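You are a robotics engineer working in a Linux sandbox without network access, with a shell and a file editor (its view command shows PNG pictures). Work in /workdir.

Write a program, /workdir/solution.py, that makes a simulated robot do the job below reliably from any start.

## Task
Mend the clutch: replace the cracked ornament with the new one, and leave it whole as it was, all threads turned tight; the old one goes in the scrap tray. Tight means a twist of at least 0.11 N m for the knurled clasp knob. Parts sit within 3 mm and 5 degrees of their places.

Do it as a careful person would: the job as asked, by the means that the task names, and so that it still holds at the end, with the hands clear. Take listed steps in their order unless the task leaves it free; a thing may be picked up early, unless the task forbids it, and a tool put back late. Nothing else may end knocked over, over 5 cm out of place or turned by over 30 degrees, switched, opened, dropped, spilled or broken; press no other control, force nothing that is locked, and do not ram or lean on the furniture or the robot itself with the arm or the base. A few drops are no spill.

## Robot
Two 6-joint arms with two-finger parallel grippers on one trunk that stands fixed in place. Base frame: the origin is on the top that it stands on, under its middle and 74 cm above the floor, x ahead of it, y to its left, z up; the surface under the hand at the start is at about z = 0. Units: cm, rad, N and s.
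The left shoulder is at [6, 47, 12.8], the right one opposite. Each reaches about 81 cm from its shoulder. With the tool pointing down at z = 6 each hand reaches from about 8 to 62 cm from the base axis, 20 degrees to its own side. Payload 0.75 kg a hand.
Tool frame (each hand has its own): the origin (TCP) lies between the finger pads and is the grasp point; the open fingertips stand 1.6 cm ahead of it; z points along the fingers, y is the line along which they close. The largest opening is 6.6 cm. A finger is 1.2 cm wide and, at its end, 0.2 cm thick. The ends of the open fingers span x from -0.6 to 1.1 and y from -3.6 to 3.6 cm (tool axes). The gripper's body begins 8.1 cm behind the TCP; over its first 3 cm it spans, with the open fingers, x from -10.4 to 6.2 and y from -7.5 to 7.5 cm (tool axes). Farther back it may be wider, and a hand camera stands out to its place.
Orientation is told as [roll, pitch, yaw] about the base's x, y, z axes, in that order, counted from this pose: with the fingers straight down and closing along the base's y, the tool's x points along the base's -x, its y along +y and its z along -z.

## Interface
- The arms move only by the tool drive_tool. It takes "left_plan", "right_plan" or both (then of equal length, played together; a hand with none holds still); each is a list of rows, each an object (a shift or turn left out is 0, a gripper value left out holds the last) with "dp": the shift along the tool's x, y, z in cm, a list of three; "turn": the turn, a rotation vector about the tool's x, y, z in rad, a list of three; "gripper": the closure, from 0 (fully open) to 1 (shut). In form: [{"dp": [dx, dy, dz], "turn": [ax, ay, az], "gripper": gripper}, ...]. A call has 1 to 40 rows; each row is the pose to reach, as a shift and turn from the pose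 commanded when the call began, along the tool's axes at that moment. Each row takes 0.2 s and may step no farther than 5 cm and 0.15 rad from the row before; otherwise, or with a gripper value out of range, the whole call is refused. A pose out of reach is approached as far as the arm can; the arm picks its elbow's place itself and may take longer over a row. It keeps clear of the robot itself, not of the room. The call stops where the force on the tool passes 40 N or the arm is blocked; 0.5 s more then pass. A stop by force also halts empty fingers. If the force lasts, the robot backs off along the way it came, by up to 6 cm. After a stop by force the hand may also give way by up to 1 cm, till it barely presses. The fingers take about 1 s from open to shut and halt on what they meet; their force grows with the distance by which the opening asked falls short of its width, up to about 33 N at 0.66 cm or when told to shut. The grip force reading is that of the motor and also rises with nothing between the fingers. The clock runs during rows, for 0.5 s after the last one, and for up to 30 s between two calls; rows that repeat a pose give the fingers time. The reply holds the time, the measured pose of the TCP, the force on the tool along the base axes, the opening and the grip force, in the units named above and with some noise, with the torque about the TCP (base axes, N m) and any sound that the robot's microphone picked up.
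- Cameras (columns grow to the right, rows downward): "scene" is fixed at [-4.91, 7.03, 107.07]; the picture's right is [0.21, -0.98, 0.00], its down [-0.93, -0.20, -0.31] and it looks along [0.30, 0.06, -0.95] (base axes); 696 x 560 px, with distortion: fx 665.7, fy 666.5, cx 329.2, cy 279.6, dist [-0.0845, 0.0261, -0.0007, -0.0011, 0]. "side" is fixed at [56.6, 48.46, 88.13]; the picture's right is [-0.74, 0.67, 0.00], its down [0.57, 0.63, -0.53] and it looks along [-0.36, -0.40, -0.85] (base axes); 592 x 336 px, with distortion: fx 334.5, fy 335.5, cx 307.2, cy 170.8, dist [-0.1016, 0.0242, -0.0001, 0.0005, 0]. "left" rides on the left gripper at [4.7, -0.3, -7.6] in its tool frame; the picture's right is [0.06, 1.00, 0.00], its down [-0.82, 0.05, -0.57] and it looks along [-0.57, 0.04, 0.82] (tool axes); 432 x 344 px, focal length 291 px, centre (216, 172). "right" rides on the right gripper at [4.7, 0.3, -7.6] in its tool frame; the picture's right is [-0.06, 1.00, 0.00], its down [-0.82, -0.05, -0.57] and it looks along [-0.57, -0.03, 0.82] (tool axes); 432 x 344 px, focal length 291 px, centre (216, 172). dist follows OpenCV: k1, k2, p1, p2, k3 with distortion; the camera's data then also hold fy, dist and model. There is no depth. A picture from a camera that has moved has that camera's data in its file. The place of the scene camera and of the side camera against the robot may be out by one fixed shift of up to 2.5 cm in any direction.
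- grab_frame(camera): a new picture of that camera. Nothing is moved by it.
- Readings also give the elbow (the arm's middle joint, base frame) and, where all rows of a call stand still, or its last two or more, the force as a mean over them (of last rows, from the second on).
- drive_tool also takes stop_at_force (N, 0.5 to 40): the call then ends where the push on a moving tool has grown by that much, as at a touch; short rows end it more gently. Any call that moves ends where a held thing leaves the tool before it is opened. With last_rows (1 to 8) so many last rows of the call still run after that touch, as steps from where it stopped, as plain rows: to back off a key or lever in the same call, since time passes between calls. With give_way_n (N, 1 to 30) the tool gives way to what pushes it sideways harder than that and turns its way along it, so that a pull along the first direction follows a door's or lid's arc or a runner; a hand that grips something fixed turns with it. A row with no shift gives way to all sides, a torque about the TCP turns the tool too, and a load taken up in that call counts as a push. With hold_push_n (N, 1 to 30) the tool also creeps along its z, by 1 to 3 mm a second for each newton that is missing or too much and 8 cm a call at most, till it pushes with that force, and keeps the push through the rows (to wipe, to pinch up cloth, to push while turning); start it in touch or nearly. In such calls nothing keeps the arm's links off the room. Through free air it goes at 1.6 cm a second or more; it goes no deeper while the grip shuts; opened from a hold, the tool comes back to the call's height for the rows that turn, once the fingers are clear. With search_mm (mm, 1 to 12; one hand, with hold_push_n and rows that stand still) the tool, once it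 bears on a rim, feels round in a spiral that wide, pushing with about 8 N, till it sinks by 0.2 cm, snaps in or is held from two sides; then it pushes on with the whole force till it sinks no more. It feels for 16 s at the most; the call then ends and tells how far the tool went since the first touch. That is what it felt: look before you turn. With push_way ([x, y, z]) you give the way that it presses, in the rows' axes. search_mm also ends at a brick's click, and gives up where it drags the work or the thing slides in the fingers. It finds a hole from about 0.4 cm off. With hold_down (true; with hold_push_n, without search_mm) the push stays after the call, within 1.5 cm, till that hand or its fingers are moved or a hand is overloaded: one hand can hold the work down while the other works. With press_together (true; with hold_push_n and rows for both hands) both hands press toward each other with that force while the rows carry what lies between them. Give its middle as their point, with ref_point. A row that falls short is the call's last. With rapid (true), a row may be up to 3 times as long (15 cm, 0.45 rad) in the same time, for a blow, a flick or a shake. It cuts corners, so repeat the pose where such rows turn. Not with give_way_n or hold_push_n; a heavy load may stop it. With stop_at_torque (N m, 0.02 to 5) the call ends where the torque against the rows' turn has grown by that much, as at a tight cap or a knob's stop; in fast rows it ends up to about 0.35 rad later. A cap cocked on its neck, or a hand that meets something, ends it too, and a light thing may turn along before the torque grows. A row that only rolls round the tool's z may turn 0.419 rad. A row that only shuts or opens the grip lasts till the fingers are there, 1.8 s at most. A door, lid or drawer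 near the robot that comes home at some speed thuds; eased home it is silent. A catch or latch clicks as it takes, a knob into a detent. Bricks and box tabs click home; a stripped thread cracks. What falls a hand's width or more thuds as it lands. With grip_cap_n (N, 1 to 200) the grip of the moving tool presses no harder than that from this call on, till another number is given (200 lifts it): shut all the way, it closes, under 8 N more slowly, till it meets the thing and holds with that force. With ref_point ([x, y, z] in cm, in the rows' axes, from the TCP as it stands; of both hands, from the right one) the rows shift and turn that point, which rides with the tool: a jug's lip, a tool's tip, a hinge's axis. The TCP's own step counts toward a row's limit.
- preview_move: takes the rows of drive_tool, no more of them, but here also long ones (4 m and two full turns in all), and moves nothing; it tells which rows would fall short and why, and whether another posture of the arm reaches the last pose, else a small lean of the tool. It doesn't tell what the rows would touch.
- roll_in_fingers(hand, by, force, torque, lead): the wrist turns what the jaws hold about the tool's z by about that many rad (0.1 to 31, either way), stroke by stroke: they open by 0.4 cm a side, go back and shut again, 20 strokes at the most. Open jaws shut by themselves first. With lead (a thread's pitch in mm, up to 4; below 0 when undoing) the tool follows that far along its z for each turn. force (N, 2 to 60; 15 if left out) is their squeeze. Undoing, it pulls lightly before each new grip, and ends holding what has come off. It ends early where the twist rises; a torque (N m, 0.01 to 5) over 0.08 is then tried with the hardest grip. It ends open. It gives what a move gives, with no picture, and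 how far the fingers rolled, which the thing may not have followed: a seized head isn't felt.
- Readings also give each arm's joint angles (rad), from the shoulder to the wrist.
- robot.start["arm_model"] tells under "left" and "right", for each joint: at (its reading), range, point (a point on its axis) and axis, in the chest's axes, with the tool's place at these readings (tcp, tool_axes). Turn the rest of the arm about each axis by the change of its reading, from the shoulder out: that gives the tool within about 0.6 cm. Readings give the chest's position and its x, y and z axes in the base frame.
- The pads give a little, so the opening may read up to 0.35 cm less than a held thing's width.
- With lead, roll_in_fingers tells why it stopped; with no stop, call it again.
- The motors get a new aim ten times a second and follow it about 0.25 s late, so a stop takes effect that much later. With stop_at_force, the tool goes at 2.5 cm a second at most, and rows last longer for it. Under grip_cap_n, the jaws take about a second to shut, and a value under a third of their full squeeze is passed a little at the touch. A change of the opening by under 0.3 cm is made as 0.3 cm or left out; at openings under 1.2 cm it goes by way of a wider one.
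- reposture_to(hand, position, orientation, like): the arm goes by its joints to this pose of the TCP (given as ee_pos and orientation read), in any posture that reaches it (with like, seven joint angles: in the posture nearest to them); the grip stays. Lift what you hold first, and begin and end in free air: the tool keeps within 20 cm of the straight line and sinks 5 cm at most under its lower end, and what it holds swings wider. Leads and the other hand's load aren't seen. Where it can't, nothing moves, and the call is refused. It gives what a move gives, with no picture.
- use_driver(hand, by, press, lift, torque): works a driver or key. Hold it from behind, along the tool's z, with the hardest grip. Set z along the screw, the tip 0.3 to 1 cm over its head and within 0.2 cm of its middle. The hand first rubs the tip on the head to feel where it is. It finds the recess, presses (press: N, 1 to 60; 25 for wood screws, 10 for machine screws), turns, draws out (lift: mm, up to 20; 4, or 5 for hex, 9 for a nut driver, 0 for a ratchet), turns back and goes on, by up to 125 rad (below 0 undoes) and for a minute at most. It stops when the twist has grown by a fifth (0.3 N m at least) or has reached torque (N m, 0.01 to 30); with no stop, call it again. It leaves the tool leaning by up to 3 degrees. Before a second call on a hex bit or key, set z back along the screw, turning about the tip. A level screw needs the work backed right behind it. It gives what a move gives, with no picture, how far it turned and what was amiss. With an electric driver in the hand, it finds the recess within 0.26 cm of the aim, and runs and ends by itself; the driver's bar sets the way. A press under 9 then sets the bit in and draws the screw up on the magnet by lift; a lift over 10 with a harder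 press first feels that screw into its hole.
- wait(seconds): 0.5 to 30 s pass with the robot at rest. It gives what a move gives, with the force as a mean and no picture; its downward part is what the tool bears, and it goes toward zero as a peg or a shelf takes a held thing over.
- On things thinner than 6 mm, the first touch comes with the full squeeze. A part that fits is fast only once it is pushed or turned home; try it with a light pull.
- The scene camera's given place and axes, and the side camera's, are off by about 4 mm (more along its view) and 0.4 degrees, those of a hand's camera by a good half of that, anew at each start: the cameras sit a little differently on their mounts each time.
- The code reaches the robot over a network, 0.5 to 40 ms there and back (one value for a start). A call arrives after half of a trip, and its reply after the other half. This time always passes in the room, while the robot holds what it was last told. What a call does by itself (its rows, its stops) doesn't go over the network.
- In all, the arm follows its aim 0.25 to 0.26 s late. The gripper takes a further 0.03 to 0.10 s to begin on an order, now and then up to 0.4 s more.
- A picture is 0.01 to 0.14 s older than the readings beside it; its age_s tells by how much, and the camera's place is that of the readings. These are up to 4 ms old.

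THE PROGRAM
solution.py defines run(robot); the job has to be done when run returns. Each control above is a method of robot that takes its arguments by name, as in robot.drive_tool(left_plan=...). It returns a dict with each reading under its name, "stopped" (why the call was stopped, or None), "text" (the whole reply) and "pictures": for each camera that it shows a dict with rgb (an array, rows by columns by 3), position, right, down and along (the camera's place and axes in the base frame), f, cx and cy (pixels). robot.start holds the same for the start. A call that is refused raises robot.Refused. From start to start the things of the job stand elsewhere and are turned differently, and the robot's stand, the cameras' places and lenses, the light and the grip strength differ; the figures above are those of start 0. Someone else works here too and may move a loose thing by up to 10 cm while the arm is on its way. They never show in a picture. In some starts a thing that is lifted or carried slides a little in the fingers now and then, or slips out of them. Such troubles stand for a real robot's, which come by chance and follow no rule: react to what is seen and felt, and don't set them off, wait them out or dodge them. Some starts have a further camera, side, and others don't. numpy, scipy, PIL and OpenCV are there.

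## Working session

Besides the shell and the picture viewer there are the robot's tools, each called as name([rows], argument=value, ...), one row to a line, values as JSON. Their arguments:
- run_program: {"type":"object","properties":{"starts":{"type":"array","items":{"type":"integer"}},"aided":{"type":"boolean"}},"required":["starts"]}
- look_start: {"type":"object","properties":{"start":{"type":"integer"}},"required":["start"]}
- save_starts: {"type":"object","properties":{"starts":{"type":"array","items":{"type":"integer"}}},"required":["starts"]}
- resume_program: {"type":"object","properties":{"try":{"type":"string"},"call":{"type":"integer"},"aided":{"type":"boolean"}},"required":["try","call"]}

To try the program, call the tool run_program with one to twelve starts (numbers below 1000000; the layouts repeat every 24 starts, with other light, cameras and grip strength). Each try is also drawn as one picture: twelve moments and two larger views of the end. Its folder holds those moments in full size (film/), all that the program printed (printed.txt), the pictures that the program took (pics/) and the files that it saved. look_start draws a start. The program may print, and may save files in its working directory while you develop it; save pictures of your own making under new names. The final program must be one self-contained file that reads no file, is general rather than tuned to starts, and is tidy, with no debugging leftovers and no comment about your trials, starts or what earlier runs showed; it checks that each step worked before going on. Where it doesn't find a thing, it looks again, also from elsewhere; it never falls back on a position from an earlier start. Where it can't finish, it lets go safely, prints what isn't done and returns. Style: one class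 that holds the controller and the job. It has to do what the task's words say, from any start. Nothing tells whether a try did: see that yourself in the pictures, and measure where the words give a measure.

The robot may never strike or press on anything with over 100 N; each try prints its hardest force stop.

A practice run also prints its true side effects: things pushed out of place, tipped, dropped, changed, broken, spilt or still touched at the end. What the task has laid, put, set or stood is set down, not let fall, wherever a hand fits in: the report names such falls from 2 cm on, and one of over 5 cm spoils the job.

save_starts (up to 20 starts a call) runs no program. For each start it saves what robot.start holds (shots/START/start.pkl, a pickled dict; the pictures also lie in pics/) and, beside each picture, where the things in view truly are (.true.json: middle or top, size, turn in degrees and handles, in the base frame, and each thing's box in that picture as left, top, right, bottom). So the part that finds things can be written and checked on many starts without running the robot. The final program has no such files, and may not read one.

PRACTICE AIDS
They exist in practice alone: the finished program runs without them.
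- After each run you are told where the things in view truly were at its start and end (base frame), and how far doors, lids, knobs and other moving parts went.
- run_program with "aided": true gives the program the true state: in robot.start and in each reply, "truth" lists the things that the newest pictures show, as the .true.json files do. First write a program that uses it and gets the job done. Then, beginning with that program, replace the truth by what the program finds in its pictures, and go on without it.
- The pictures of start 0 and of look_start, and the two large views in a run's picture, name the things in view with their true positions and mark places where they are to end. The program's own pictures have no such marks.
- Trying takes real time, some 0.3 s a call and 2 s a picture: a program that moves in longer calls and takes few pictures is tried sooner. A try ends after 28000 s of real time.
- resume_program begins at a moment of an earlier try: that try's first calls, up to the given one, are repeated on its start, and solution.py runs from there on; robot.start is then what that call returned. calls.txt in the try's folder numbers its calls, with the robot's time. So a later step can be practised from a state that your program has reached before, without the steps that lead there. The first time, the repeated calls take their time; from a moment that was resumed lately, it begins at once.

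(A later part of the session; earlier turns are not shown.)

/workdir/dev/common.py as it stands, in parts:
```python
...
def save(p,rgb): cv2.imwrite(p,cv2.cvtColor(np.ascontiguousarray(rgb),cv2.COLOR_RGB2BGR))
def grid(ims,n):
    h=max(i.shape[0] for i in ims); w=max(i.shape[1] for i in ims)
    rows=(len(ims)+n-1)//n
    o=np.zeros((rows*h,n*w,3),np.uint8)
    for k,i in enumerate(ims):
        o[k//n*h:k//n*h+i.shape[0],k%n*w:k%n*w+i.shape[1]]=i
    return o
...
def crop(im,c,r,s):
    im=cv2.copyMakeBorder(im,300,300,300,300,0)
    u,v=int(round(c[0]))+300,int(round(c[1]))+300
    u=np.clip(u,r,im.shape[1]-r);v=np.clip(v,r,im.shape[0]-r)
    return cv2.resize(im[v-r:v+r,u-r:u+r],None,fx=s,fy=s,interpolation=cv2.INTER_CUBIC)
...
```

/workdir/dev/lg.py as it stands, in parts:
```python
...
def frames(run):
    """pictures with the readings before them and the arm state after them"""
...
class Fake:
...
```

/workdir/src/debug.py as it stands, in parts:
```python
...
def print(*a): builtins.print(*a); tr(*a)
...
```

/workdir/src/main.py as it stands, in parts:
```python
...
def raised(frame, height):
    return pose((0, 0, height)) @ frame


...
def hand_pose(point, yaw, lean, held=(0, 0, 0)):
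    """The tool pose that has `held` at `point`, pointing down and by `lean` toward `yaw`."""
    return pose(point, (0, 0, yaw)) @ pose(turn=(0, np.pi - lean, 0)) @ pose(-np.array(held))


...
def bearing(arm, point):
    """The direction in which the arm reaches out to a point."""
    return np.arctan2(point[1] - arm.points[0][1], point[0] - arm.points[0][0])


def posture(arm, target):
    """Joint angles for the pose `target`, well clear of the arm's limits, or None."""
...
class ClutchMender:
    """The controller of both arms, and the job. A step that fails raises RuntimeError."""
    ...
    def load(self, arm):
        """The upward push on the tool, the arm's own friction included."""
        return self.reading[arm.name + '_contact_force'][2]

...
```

View /workdir/runs/019_start2/film.png

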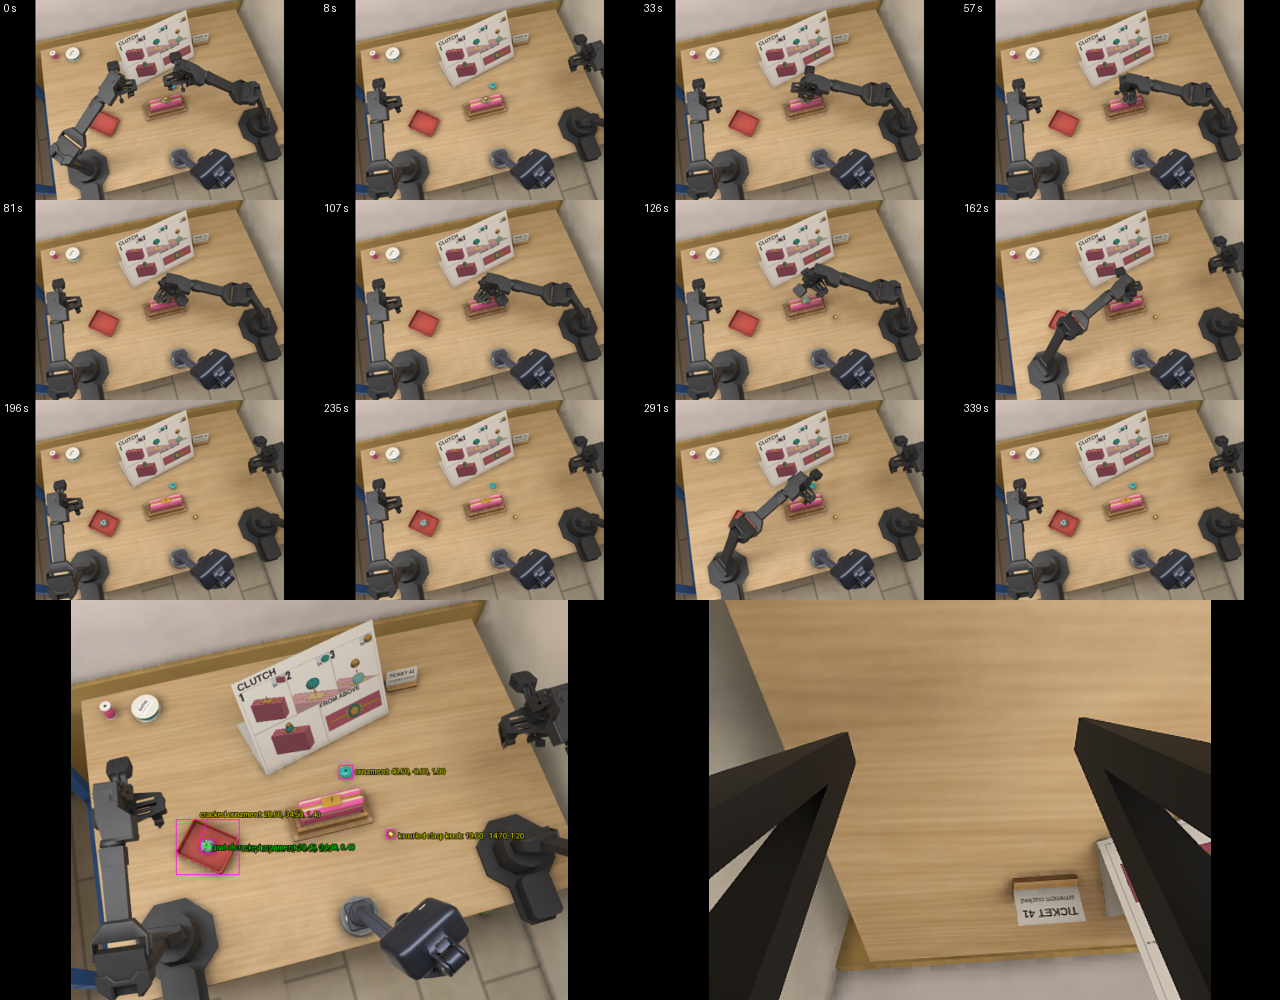

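```bash
cd /workdir/dev && python3 - <<'E'
from lg import *
st,F=frames('017_start3'); ims=[]
for f in F:
    if f.cam=='left' and f.n in (356,360,363,524,530,537,547,380,551):
        ims.append(f.p['rgb']); print(f.n,f.T['knurled clasp knob'])
print([f.n for f in F])
st,F=frames('018_start0'); F=[f for f in F if f.cam=='left']
ims+= [F[-5].p['rgb'],F[-4].p['rgb']]
save('/tmp/m.png',grid(ims,4))
E
grep -n -A22 "offer(left.*-> None" ../runs/019_start14/trace.txt | tail -24 | cut -c1-230; grep -c . ../runs/019_start13/trace.txt; grep -n "hover\|find_tray\|plan(cr" ../runs/019_start13/trace.txt | head -20 | cut -c1-200
```

```text
360 {'name': 'knurled clasp knob', 'centre': [18.3, 5.3, 1.0], 'size': [2.5, 2.5, 2.0], 'yaw': 12.0, 'tilt': 180, 'foot_top_z': [0.0, 2.0]}
380 {'name': 'knurled clasp knob', 'centre': [29.1, 5.2, 16.9], 'size': [2.5, 2.5, 2.0], 'yaw': 164.0, 'tilt': 179, 'foot_top_z': [15.9, 17.9]}
524 {'name': 'knurled clasp knob', 'centre': [18.3, 5.4, 1.0], 'size': [2.5, 2.5, 2.0], 'yaw': -21.0, 'tilt': 170, 'foot_top_z': [-0.3, 2.2]}
530 {'name': 'knurled clasp knob', 'centre': [12.1, 6.5, 1.0], 'size': [2.5, 2.5, 2.0], 'yaw': -136.0, 'tilt': 0, 'foot_top_z': [0.0, 2.0]}
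537 {'name': 'knurled clasp knob', 'centre': [12.1, 6.5, 1.0], 'size': [2.5, 2.5, 2.0], 'yaw': -136.0, 'tilt': 0, 'foot_top_z': [0.0, 2.0]}
547 {'name': 'knurled clasp knob', 'centre': [12.0, 7.2, 2.7], 'size': [2.5, 2.5, 2.0], 'yaw': -136.0, 'tilt': 2, 'foot_top_z': [1.6, 3.7]}
551 {'name': 'knurled clasp knob', 'centre': [28.3, 4.6, 18.1], 'size': [2.5, 2.5, 2.0], 'yaw': -49.0, 'tilt': 1, 'foot_top_z': [17.1, 19.0]}
[3, 4, 5, 7, 9, 11, 13, 17, 27, 94, 122, 126, 144, 161, 178, 181, 185, 191, 206, 210, 213, 218, 225, 241, 246, 253, 261, 266, 271, 280, 286, 309, 311, 313, 317, 324, 331, 354, 360, 372, 377, 380, 385, 402, 409, 419, 424, 436, 439, 441, 451, 462, 467, 472, 477, 488, 516, 518, 520, 524, 530, 537, 547, 551, 561, 568, 576, 647]
221:      [247-282 t333] offer(left,0.09,0) -> None
222-      [283-283 t335] stroke(left,2.60,0.20) -> True rel [0.01 0.01 3.48] tilt 2.0 TRUE [0.  0.  3.5] tilt 1 yaw 155.0 cl [29.0, -0.1, 8.0] 0 undone 43.4 tw -0.07 open 2.29 F [1.4, -2.8, 1.8] M [-0.04, -0.09, -0.07]
223-      [285-285 t342] stroke(left,-2.60,0.20) -> True rel [-0.12  0.05  3.44] tilt 1.8 TRUE [-0.1  0.   3.4] tilt 1 yaw -142.0 cl [29.0, 0.0, 8.0] 1 undone 34.1 tw 0.14 open 2.32 F [-0.6, 1.4, -1.4] M [0.08, 0.07, 0.14]
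224-        [286-290 t346] slide(left,[-0.09  0.01  0.79],T[27.99 -0.28 12.63]z[ 0.4 -0. ],4.04,0.15) -> True rel [0.04 0.06 4.  ] tilt 1.6 TRUE [0.  0.  3.4] tilt 1 yaw -142.0 cl [29.0, -0.1, 8.7] 0
225-          [292-291 t346] watch_held(left,..) -> True hits 44 share 0.88 held T[-0.    0.02  0.62]z[-0.   0.2] rel [0.11 0.   4.17] tilt 1.4 TRUE [0.  0.  3.4] tilt 1 yaw -142.0 cl [29.0, -0.1, 8.7] 0
226-          [292-291 t346] watch_clutch(left,..,True) -> True hits 56 share 0.78 clutch T[28.05 -0.27 13.09]z[-0.7  0. ] sd [0.27 0.53 0.33] rel [ 0.04 -0.    3.69] tilt 0.8 TRUE [0.  0.  3.4] tilt 1 yaw -142.0 cl [29.0, -0.1, 8
227-        [291-291 t346] watch_both(left,True) -> True hits 56 share 0.78
228-        [292-295 t349] slide(left,[-0.09  0.01  0.79],T[27.99 -0.28 12.63]z[ 0.4 -0. ],3.34,0.20) -> True rel [0.1  0.02 3.08] tilt 0.8 TRUE [0.  0.  3.4] tilt 0 yaw -142.0 cl [29.0, 0.0, 8.0] 0
229-        [296-296 t349] watch_clutch(left) -> True hits 59 share 0.74 clutch T[28.07 -0.24 12.75]z[-1.8 -1.1] sd [0.28 0.52 0.33] rel [ 0.04 -0.03  3.42] tilt 2.2 TRUE [0.  0.  3.4] tilt 0 yaw -142.0 cl [29.0, 0.0, 8.0] 0
230-      [286-296 t349] lift_off(left) -> False
231-    [247-296 t349] start_thread(left,0.09) -> None
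232-      [299-298 t353] centre(left,[0.10,0,0.85],T[27.96 -0.3  16.18]z[-1.8 -1.1],0.11) -> None
233-      [299-299 t354] grasp(left,knob,T[27.96 -0.3  16.18]z[-1.8 -1.1]) -> None rel [-0.03 -0.23  3.44] tilt 0.5 TRUE [0.1 0.  3.4] tilt 1 yaw -143.0 cl [29.0, 0.0, 8.0] 1 undone 34.1 tw 0.02 open 2.41 F [3.6, -8.5, 4.2] M [0.1
234-    [297-299 t354] regrip(left,2.60) -> None
235-    [300-300 t358] stroke(left,-2.60,0.40) -> True rel [ 0.04 -0.07  3.37] tilt 2.4 TRUE [-0.1  0.   3.3] tilt 1 yaw -81.0 cl [29.0, 0.1, 8.1] 1 undone 28.9 tw 0.08 open 2.41 F [-0.9, 1.1, 0.5] M [-0.06, 0.05, 0.08]
236-      [303-304 t365] centre(left,[0.10,0,0.85],T[27.97 -0.3  16.12]z[-1.8 -1.1],0.11) -> None
237-      [305-305 t366] grasp(left,knob,T[27.97 -0.3  16.12]z[-1.8 -1.1]) -> None rel [-0.1  -0.06  3.37] tilt 0.0 TRUE [0.  0.  3.3] tilt 0 yaw -81.0 cl [29.0, 0.0, 8.0] 0 undone 28.9 tw -0.09 open 2.38 F [-0.3, -0.5, 0.1] M [-0
238-    [301-305 t366] regrip(left,2.60) -> None
239-    [306-306 t370] stroke(left,-2.60,0.40) -> True rel [-0.07 -0.02  3.37] tilt 2.3 TRUE [-0.1  0.   3.3] tilt 1 yaw -18.0 cl [29.0, 0.0, 8.0] 1 undone 23.7 tw 0.09 open 2.38 F [0.4, -3.1, -0.4] M [0.13, 0.0, 0.09]
240-      [309-311 t377] centre(left,[0.10,0,0.85],T[27.97 -0.3  16.05]z[-1.8 -1.1],0.11) -> None
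241-      [312-312 t378] grasp(left,knob,T[27.97 -0.3  16.05]z[-1.8 -1.1]) -> None rel [-0.12 -0.06  3.36] tilt 0.1 TRUE [0.1 0.  3.3] tilt 1 yaw -18.0 cl [29.0, 0.1, 8.0] 0 undone 23.7 tw 0.01 open 2.35 F [-2.6, 3.7, 0.1] M [0.02
242-    [307-312 t378] regrip(left,2.60) -> None
243-    [313-313 t382] stroke(left,-2.60,0.40) -> True rel [ 0.15 -0.17  3.26] tilt 2.4 TRUE [0.  0.  3.2] tilt 0 yaw 41.0 cl [29.1, -0.1, 8.0] 0 undone 18.5 tw 0.05 open 2.32 F [-0.5, -0.6, -0.1] M [-0.11, 0.05, 0.05]
603
9:    [5-5 t4] find_tray() -> None
86:      [90-95 t125] hover(right,[14.04 -9.7   1.19],0.02) -> None
93:      [110-109 t136] plan(cracked ornament,[[ 24.45 -10.61  13.32],[39.84 16.4   1.4 ]],[left,right]) -> {arm=left lean=0.60 yaws=[-0.36,0.16]}
107:          [125-124 t162] plan(cracked ornament,[[ 24.19 -10.44  13.  ]],[left],[0.60]) -> {arm=left lean=0.60 yaws=[-0.36]}
126:        [165-164 t194] plan(cracked ornament,[[39.84 16.4   1.3 ]],[left],[0.60]) -> {arm=left lean=0.60 yaws=[0.16]}
130:    [165-169 t202] hover(left,[39.84 16.4   1.3 ],0.60) -> None
131:        [171-170 t202] plan(cracked ornament,[[42.24 17.75  1.3 ]],[left],[0.60]) -> {arm=left lean=0.60 yaws=[0.22]}
135:    [171-173 t204] hover(left,[42.24 17.75  1.3 ],0.60) -> None
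136:        [175-174 t204] plan(cracked ornament,[[44.79 18.65  1.3 ]],[left],[0.60]) -> {arm=left lean=0.60 yaws=[0.27]}
140:    [175-176 t206] hover(left,[44.79 18.65  1.3 ],0.60) -> None
141:        [178-177 t206] plan(cracked ornament,[[39.69 17.3   1.3 ]],[left],[0.60]) -> {arm=left lean=0.60 yaws=[0.18]}
145:    [178-182 t212] hover(left,[39.69 17.3   1.3 ],0.60) -> None
146:        [184-183 t212] plan(cracked ornament,[[42.54 17.9   1.3 ]],[left],[0.60]) -> {arm=left lean=0.60 yaws=[0.23]}
150:    [184-186 t214] hover(left,[42.54 17.9   1.3 ],0.60) -> None
154:          [188-187 t214] plan(cracked ornament,[[ 37.14 -13.9    0.9 ]],[left],[0.58]) -> {arm=left lean=0.58 yaws=[-1.40]}
158:      [188-193 t226] hover(left,[ 37.14 -13.9    0.9 ],0.58) -> None
178:    [217-219 t259] find_tray() -> None
182:      [221-220 t259] plan(cracked ornament,[[ 37.73 -14.98   1.  ],[39.85 16.5   1.4 ]],[left,right],[0,0.15,0.30,0.45,0.60,-0.30]) -> {arm=left lean=0.60 yaws=[-1.40,0.17]}
188:          [225-224 t268] plan(cracked ornament,[[ 37.27 -14.22   1.14]],[left],[0.60]) -> {arm=left lean=0.60 yaws=[-1.40]}
198:        [245-244 t286] plan(cracked ornament,[[39.85 16.5   1.3 ]],[left],[0.60]) -> {arm=left lean=0.60 yaws=[0.17]}
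```

View /tmp/m.png

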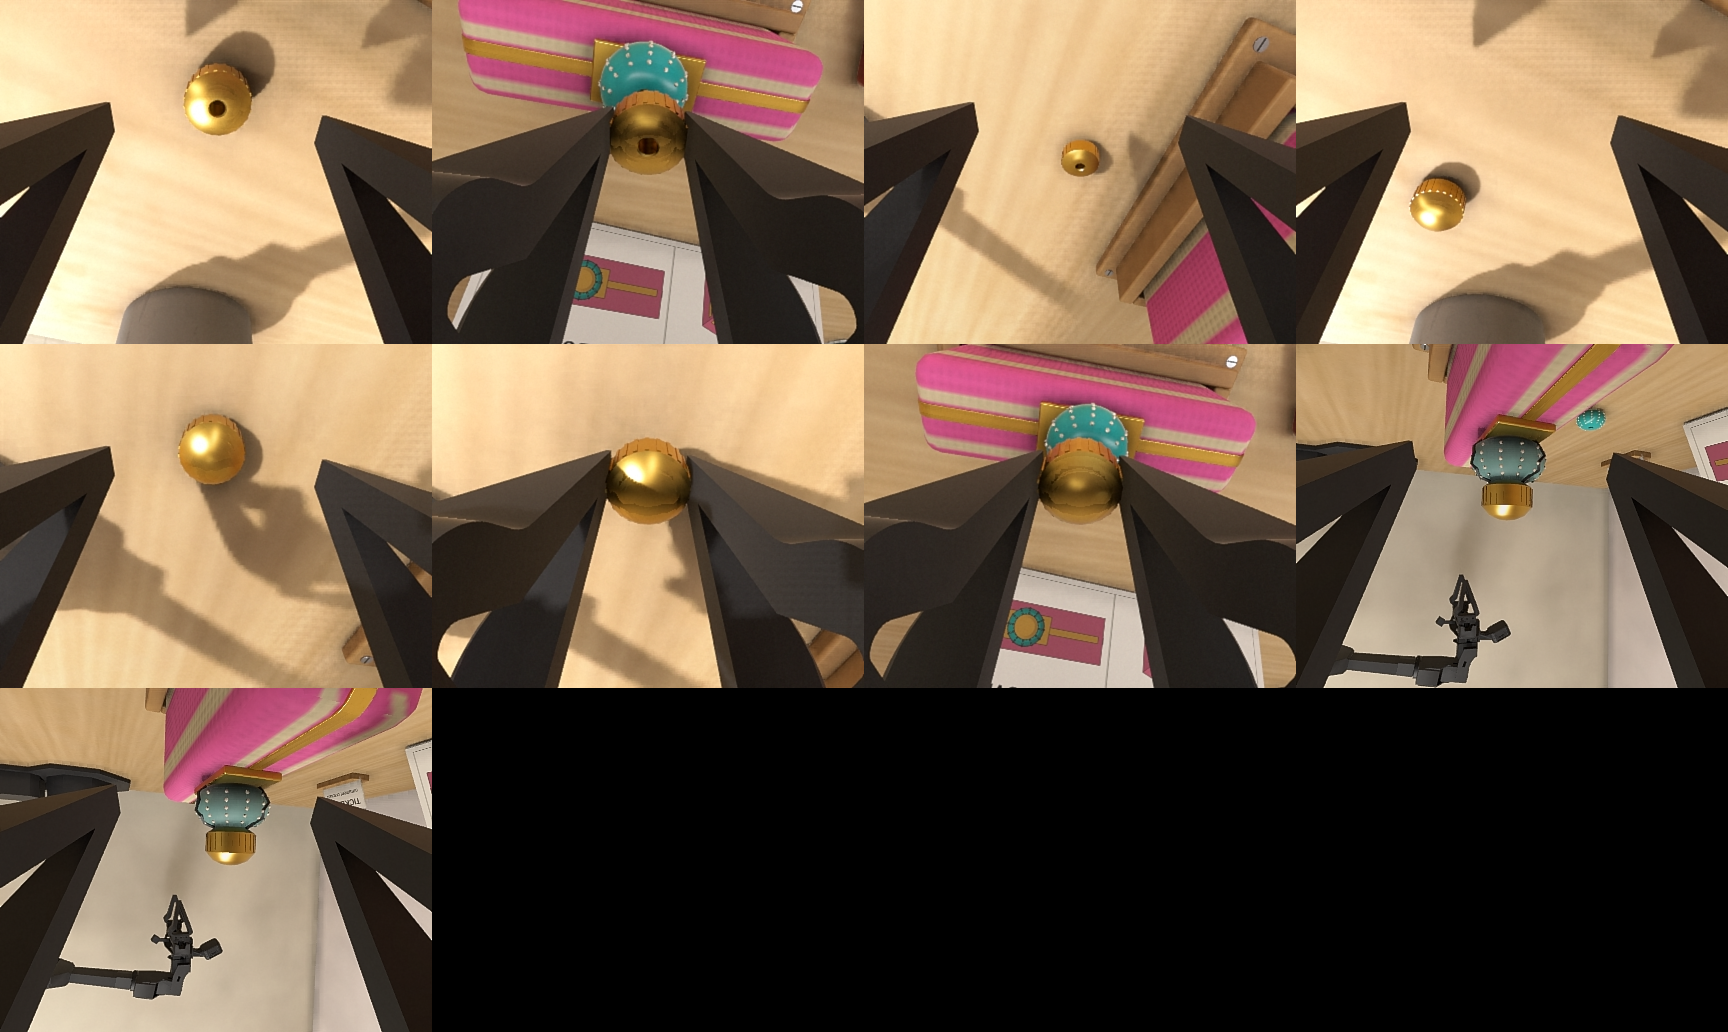

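```bash
cd /workdir/dev && python3 - <<'E'
from lg import *
st,F=frames('019_start13'); ims=[]
for f in F:
    if f.cam=='left' and f.n in (170,174,177):
        ims.append(f.p['rgb'])
st,F=frames('018_start0'); F=[f for f in F if f.cam=='left']
ims.append(crop(F[-4].p['rgb'],(180,260),58,6))
ims.append(crop(F[-4].p['rgb'],(230,130),58,6))
ims.append(crop(F[-5].p['rgb'],(210,130),58,6))
save('/tmp/m.png',grid(ims,3))
E
```

```text
(no output)
```

View /tmp/m.png

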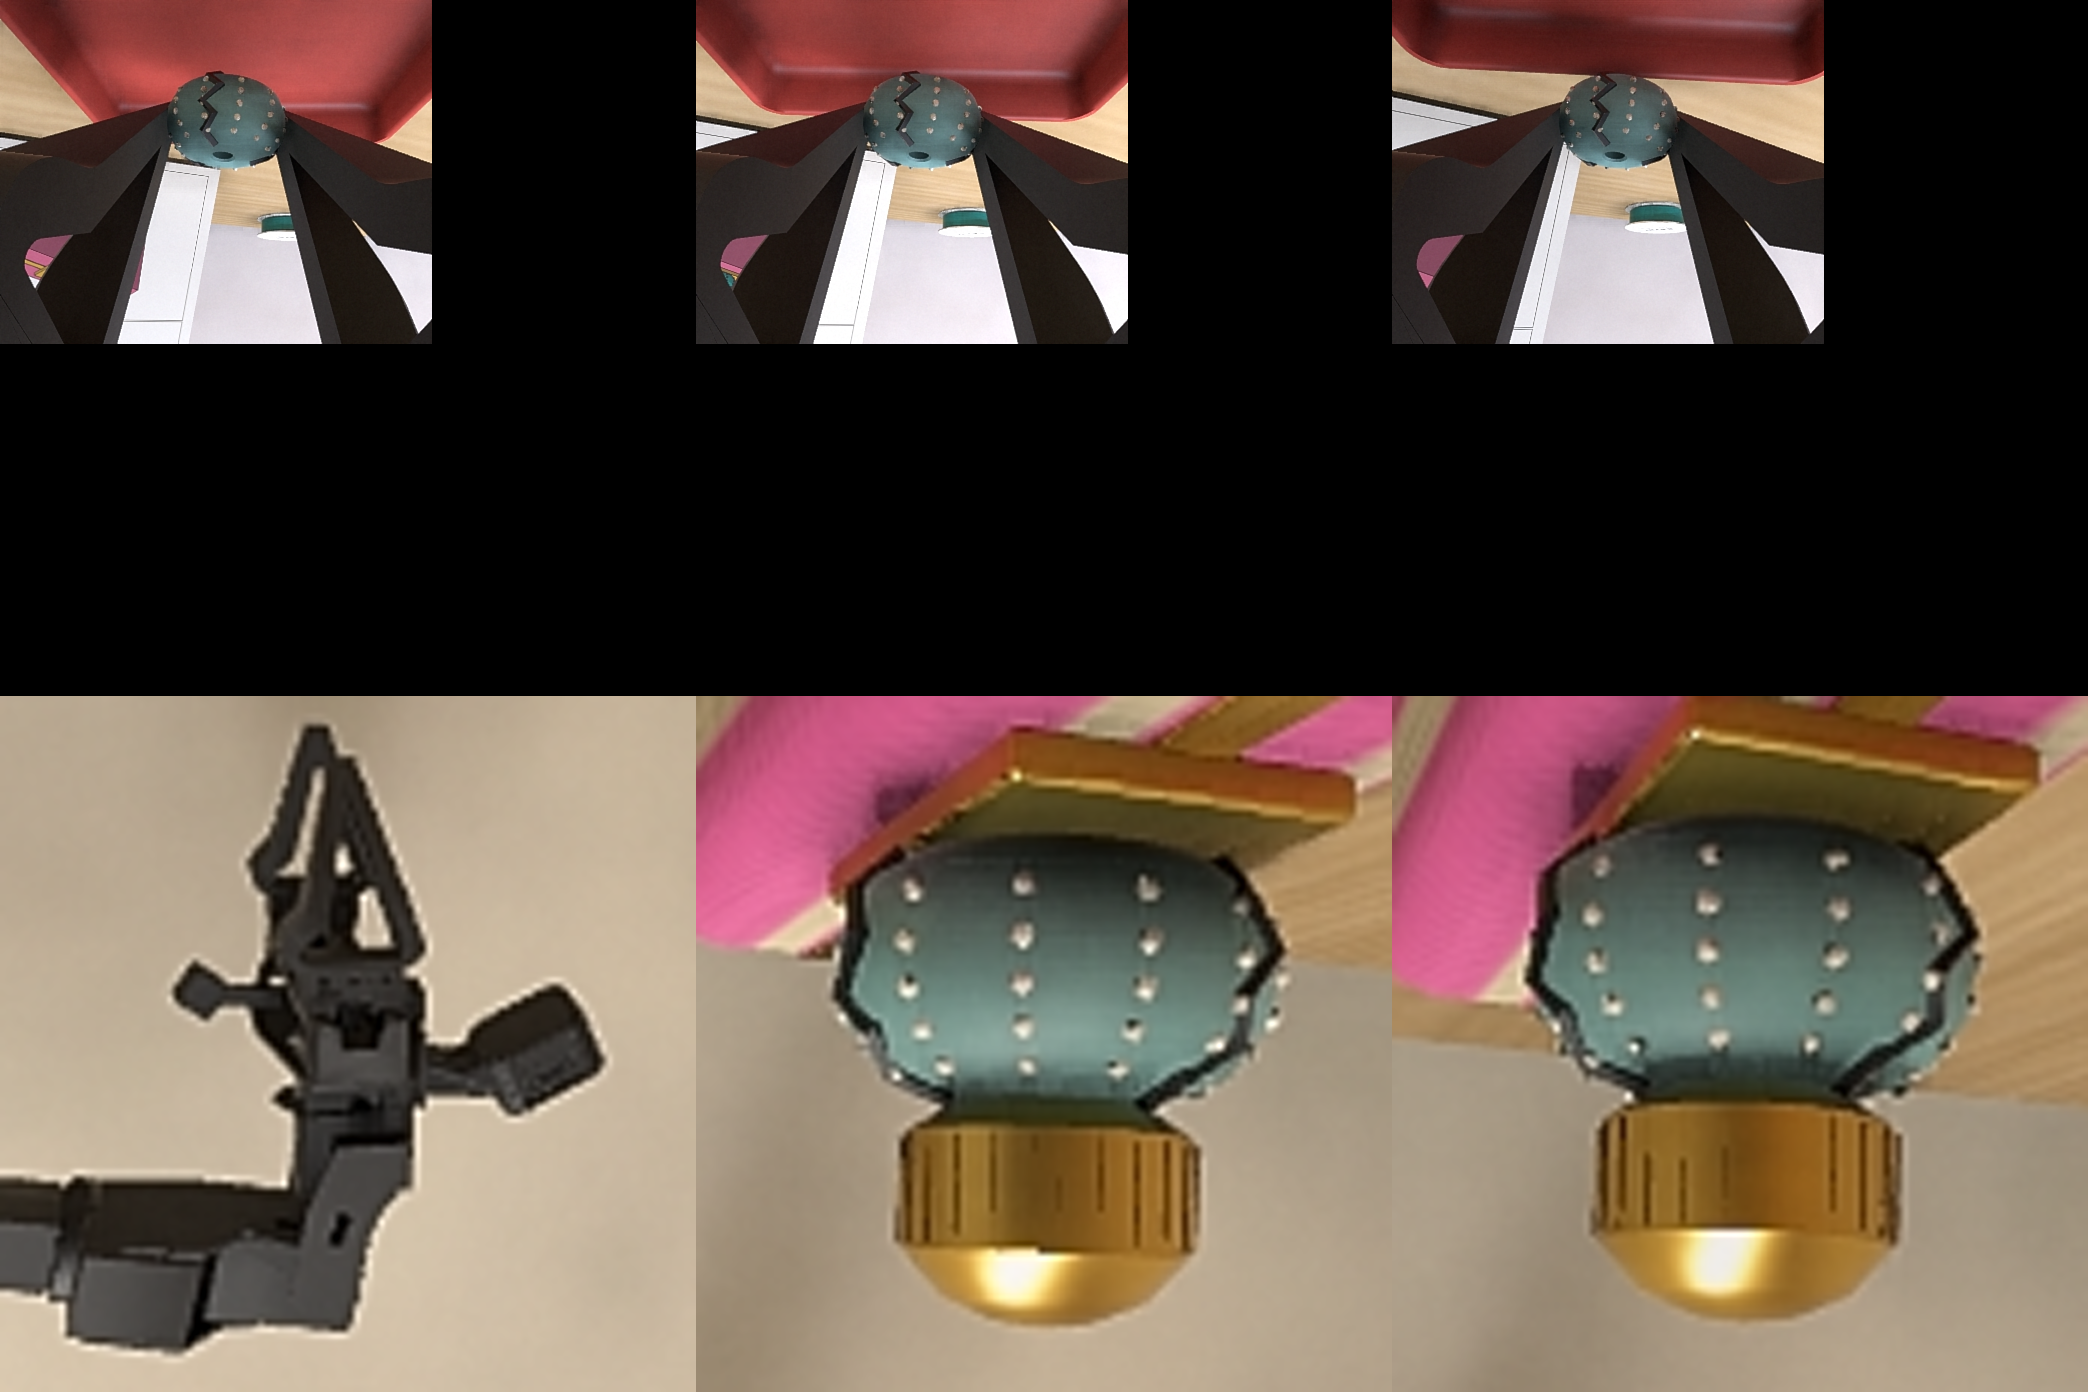

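```bash
cd /workdir/dev && python3 - <<'E'
from lg import *
s,T=load(0); j=ClutchMender(Fake(s)); arm=j.arms[0]
for lean in (0.95,-0.78):
  for r in (28,36,44,52):
    p=np.array([6+r*np.cos(-1),47+r*np.sin(-1),1.0]); out=[]
    for turn in np.arange(0,3.1,0.3):
        q=posture(arm,hand_pose(p,bearing(arm,p)+turn,lean,(0.35,0,1))); q2=posture(arm,raised(hand_pose(p,bearing(arm,p)+turn,lean,(0.35,0,1)),4.5))
        out.append('--' if q is None or q2 is None else f'{turn:.1f}:({q[3]:.1f},{q[4]:.1f},{q[5]:.1f})')
    print(lean,r,' '.join(out))
E
cd ..; grep -h "watch_held" runs/01[679]_*/trace.txt | grep -o "held T\[[^]]*\]z\[[^]]*\].*tilt [0-9]* yaw" | awk '{print}' | sed 's/rel.*TRUE/TRUE/' | awk '{n=split($0,a,"tilt "); if (a[n]+0>=4) print}' | head -40
```

```text
0.95 28 -- -- -- -- 1.2:(-1.1,1.1,2.6) 1.5:(-0.8,1.3,2.6) 1.8:(-0.7,1.4,2.7) 2.1:(-0.5,1.5,2.7) 2.4:(-0.4,1.7,2.8) -- --
0.95 36 -- -- -- -- -- 1.5:(-0.9,1.3,2.5) 1.8:(-0.7,1.5,2.5) 2.1:(-0.6,1.7,2.6) 2.4:(-0.4,1.8,2.7) -- --
0.95 44 -- -- -- -- -- 1.5:(-0.9,1.4,2.3) 1.8:(-0.8,1.6,2.3) 2.1:(-0.6,1.8,2.4) -- -- --
0.95 52 -- -- -- -- 1.2:(-1.1,1.2,2.1) 1.5:(-0.9,1.5,2.1) 1.8:(-0.8,1.8,2.1) -- -- -- --
-0.78 28 0.0:(0.0,1.6,-0.0) 0.3:(0.1,1.6,0.1) 0.6:(0.3,1.6,0.3) 0.9:(0.4,1.5,0.4) 1.2:(0.5,1.3,0.5) 1.5:(0.7,1.2,0.6) 1.8:(0.9,1.1,0.6) 2.1:(1.1,0.9,0.7) -- -- --
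-0.78 36 0.0:(0.0,1.8,-0.0) 0.3:(0.2,1.8,0.2) 0.6:(0.3,1.7,0.4) 0.9:(0.4,1.6,0.5) 1.2:(0.6,1.5,0.6) 1.5:(0.7,1.3,0.7) 1.8:(0.9,1.1,0.8) -- -- -- --
-0.78 44 -- -- -- 0.9:(0.5,1.8,0.6) 1.2:(0.6,1.6,0.8) 1.5:(0.7,1.4,0.9) 1.8:(0.9,1.2,1.0) 2.1:(1.1,0.9,1.0) -- -- --
-0.78 52 -- -- -- -- 1.2:(0.6,1.9,1.0) 1.5:(0.7,1.5,1.1) 1.8:(0.8,1.2,1.1) 2.1:(1.0,1.0,1.2) -- -- --
held T[ 0.19 -0.03  1.03]z[-0.2  0.8] TRUE [-0.4  0.   6.1] tilt 179 yaw
held T[ 0.2  -0.03  1.01]z[-0.2  0.8] TRUE [0.1 0.1 4.8] tilt 179 yaw
held T[ 0.2  -0.03  1.01]z[-0.2  0.8] TRUE [0.2 0.1 3.7] tilt 179 yaw
held T[ 0.16 -0.02  0.89]z[-0.1  0.8] TRUE [-0.1  0.   3.7] tilt 174 yaw
held T[ 0.15 -0.02  0.9 ]z[-0.   0.8] TRUE [-0.2 -0.1  4.3] tilt 175 yaw
held T[ 0.16 -0.02  0.89]z[0.  0.8] TRUE [ 0.3 -0.1  4.8] tilt 175 yaw
held T[ 0.17 -0.02  0.88]z[-0.   0.8] TRUE [0.1 0.  3.7] tilt 176 yaw
held T[ 0.15 -0.03  0.91]z[-0.1  0.8] TRUE [0.  0.2 3.7] tilt 176 yaw
held T[ 0.16 -0.02  0.9 ]z[0.1 0.8] TRUE [0.1 0.  4.3] tilt 176 yaw
held T[ 0.16 -0.02  0.9 ]z[0.1 0.8] TRUE [0.1 0.1 4.7] tilt 176 yaw
held T[ 0.15 -0.03  0.9 ]z[0.1 0.8] TRUE [0.1 0.  3.7] tilt 176 yaw
held T[ 0.14 -0.03  0.91]z[0.1 0.8] TRUE [-0.1  0.5  3.6] tilt 176 yaw
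held T[ 0.16 -0.02  0.89]z[0.3 0.8] TRUE [0.2 0.  4.4] tilt 176 yaw
held T[ 0.17 -0.02  0.89]z[0.2 0.8] TRUE [ 0.2 -0.1  4.8] tilt 176 yaw
held T[ 0.15 -0.03  0.91]z[0.2 0.8] TRUE [0.1 0.  3.7] tilt 176 yaw
held T[ 0.15 -0.03  0.9 ]z[0.2 0.8] TRUE [-0.1  0.3  3.7] tilt 177 yaw
held T[ 0.02 -0.03  0.82]z[-0.7 -0.8] TRUE [-0.5  0.5  5.4] tilt 173 yaw
held T[ 0.04 -0.03  0.79]z[-0.7 -0.8] TRUE [0.2 0.  5. ] tilt 173 yaw
held T[ 0.05 -0.02  0.74]z[-0.8 -0.8] TRUE [0.1 0.  3.7] tilt 174 yaw
held T[ 0.04 -0.03  0.69]z[-0.8 -0.7] TRUE [ 0.  -0.3  3.7] tilt 175 yaw
held T[ 0.03 -0.03  0.7 ]z[-1.1 -0.7] TRUE [0.1 0.1 4.5] tilt 174 yaw
held T[ 0.04 -0.03  0.7 ]z[-1.  -0.7] TRUE [0.2 0.1 5. ] tilt 175 yaw
held T[ 0.03 -0.03  0.69]z[-1.1 -0.7] TRUE [0.  0.  3.7] tilt 175 yaw
held T[ 0.13 -0.02 -0.09]z[-0.5 -0.7] TRUE [0.  0.  3.7] tilt 177 yaw
held T[-0.14 -0.01  0.99]z[-23.4  -5.7] TRUE [-0.5 -0.3  6.2] tilt 4 yaw
held T[-0.    0.05  0.94]z[0.9 0.2] TRUE [0.  0.  4.2] tilt 5 yaw
held T[-0.    0.06  0.95]z[1.  0.2] TRUE [0.1 0.1 4.8] tilt 5 yaw
held T[ 0.04 -0.03  0.9 ]z[ 0.2 -8.8] TRUE [0.  0.1 3.9] tilt 4 yaw
held T[-0.75 -0.01  0.56]z[0.2 0. ] TRUE [-0.2  0.4  3.4] tilt 4 yaw
```

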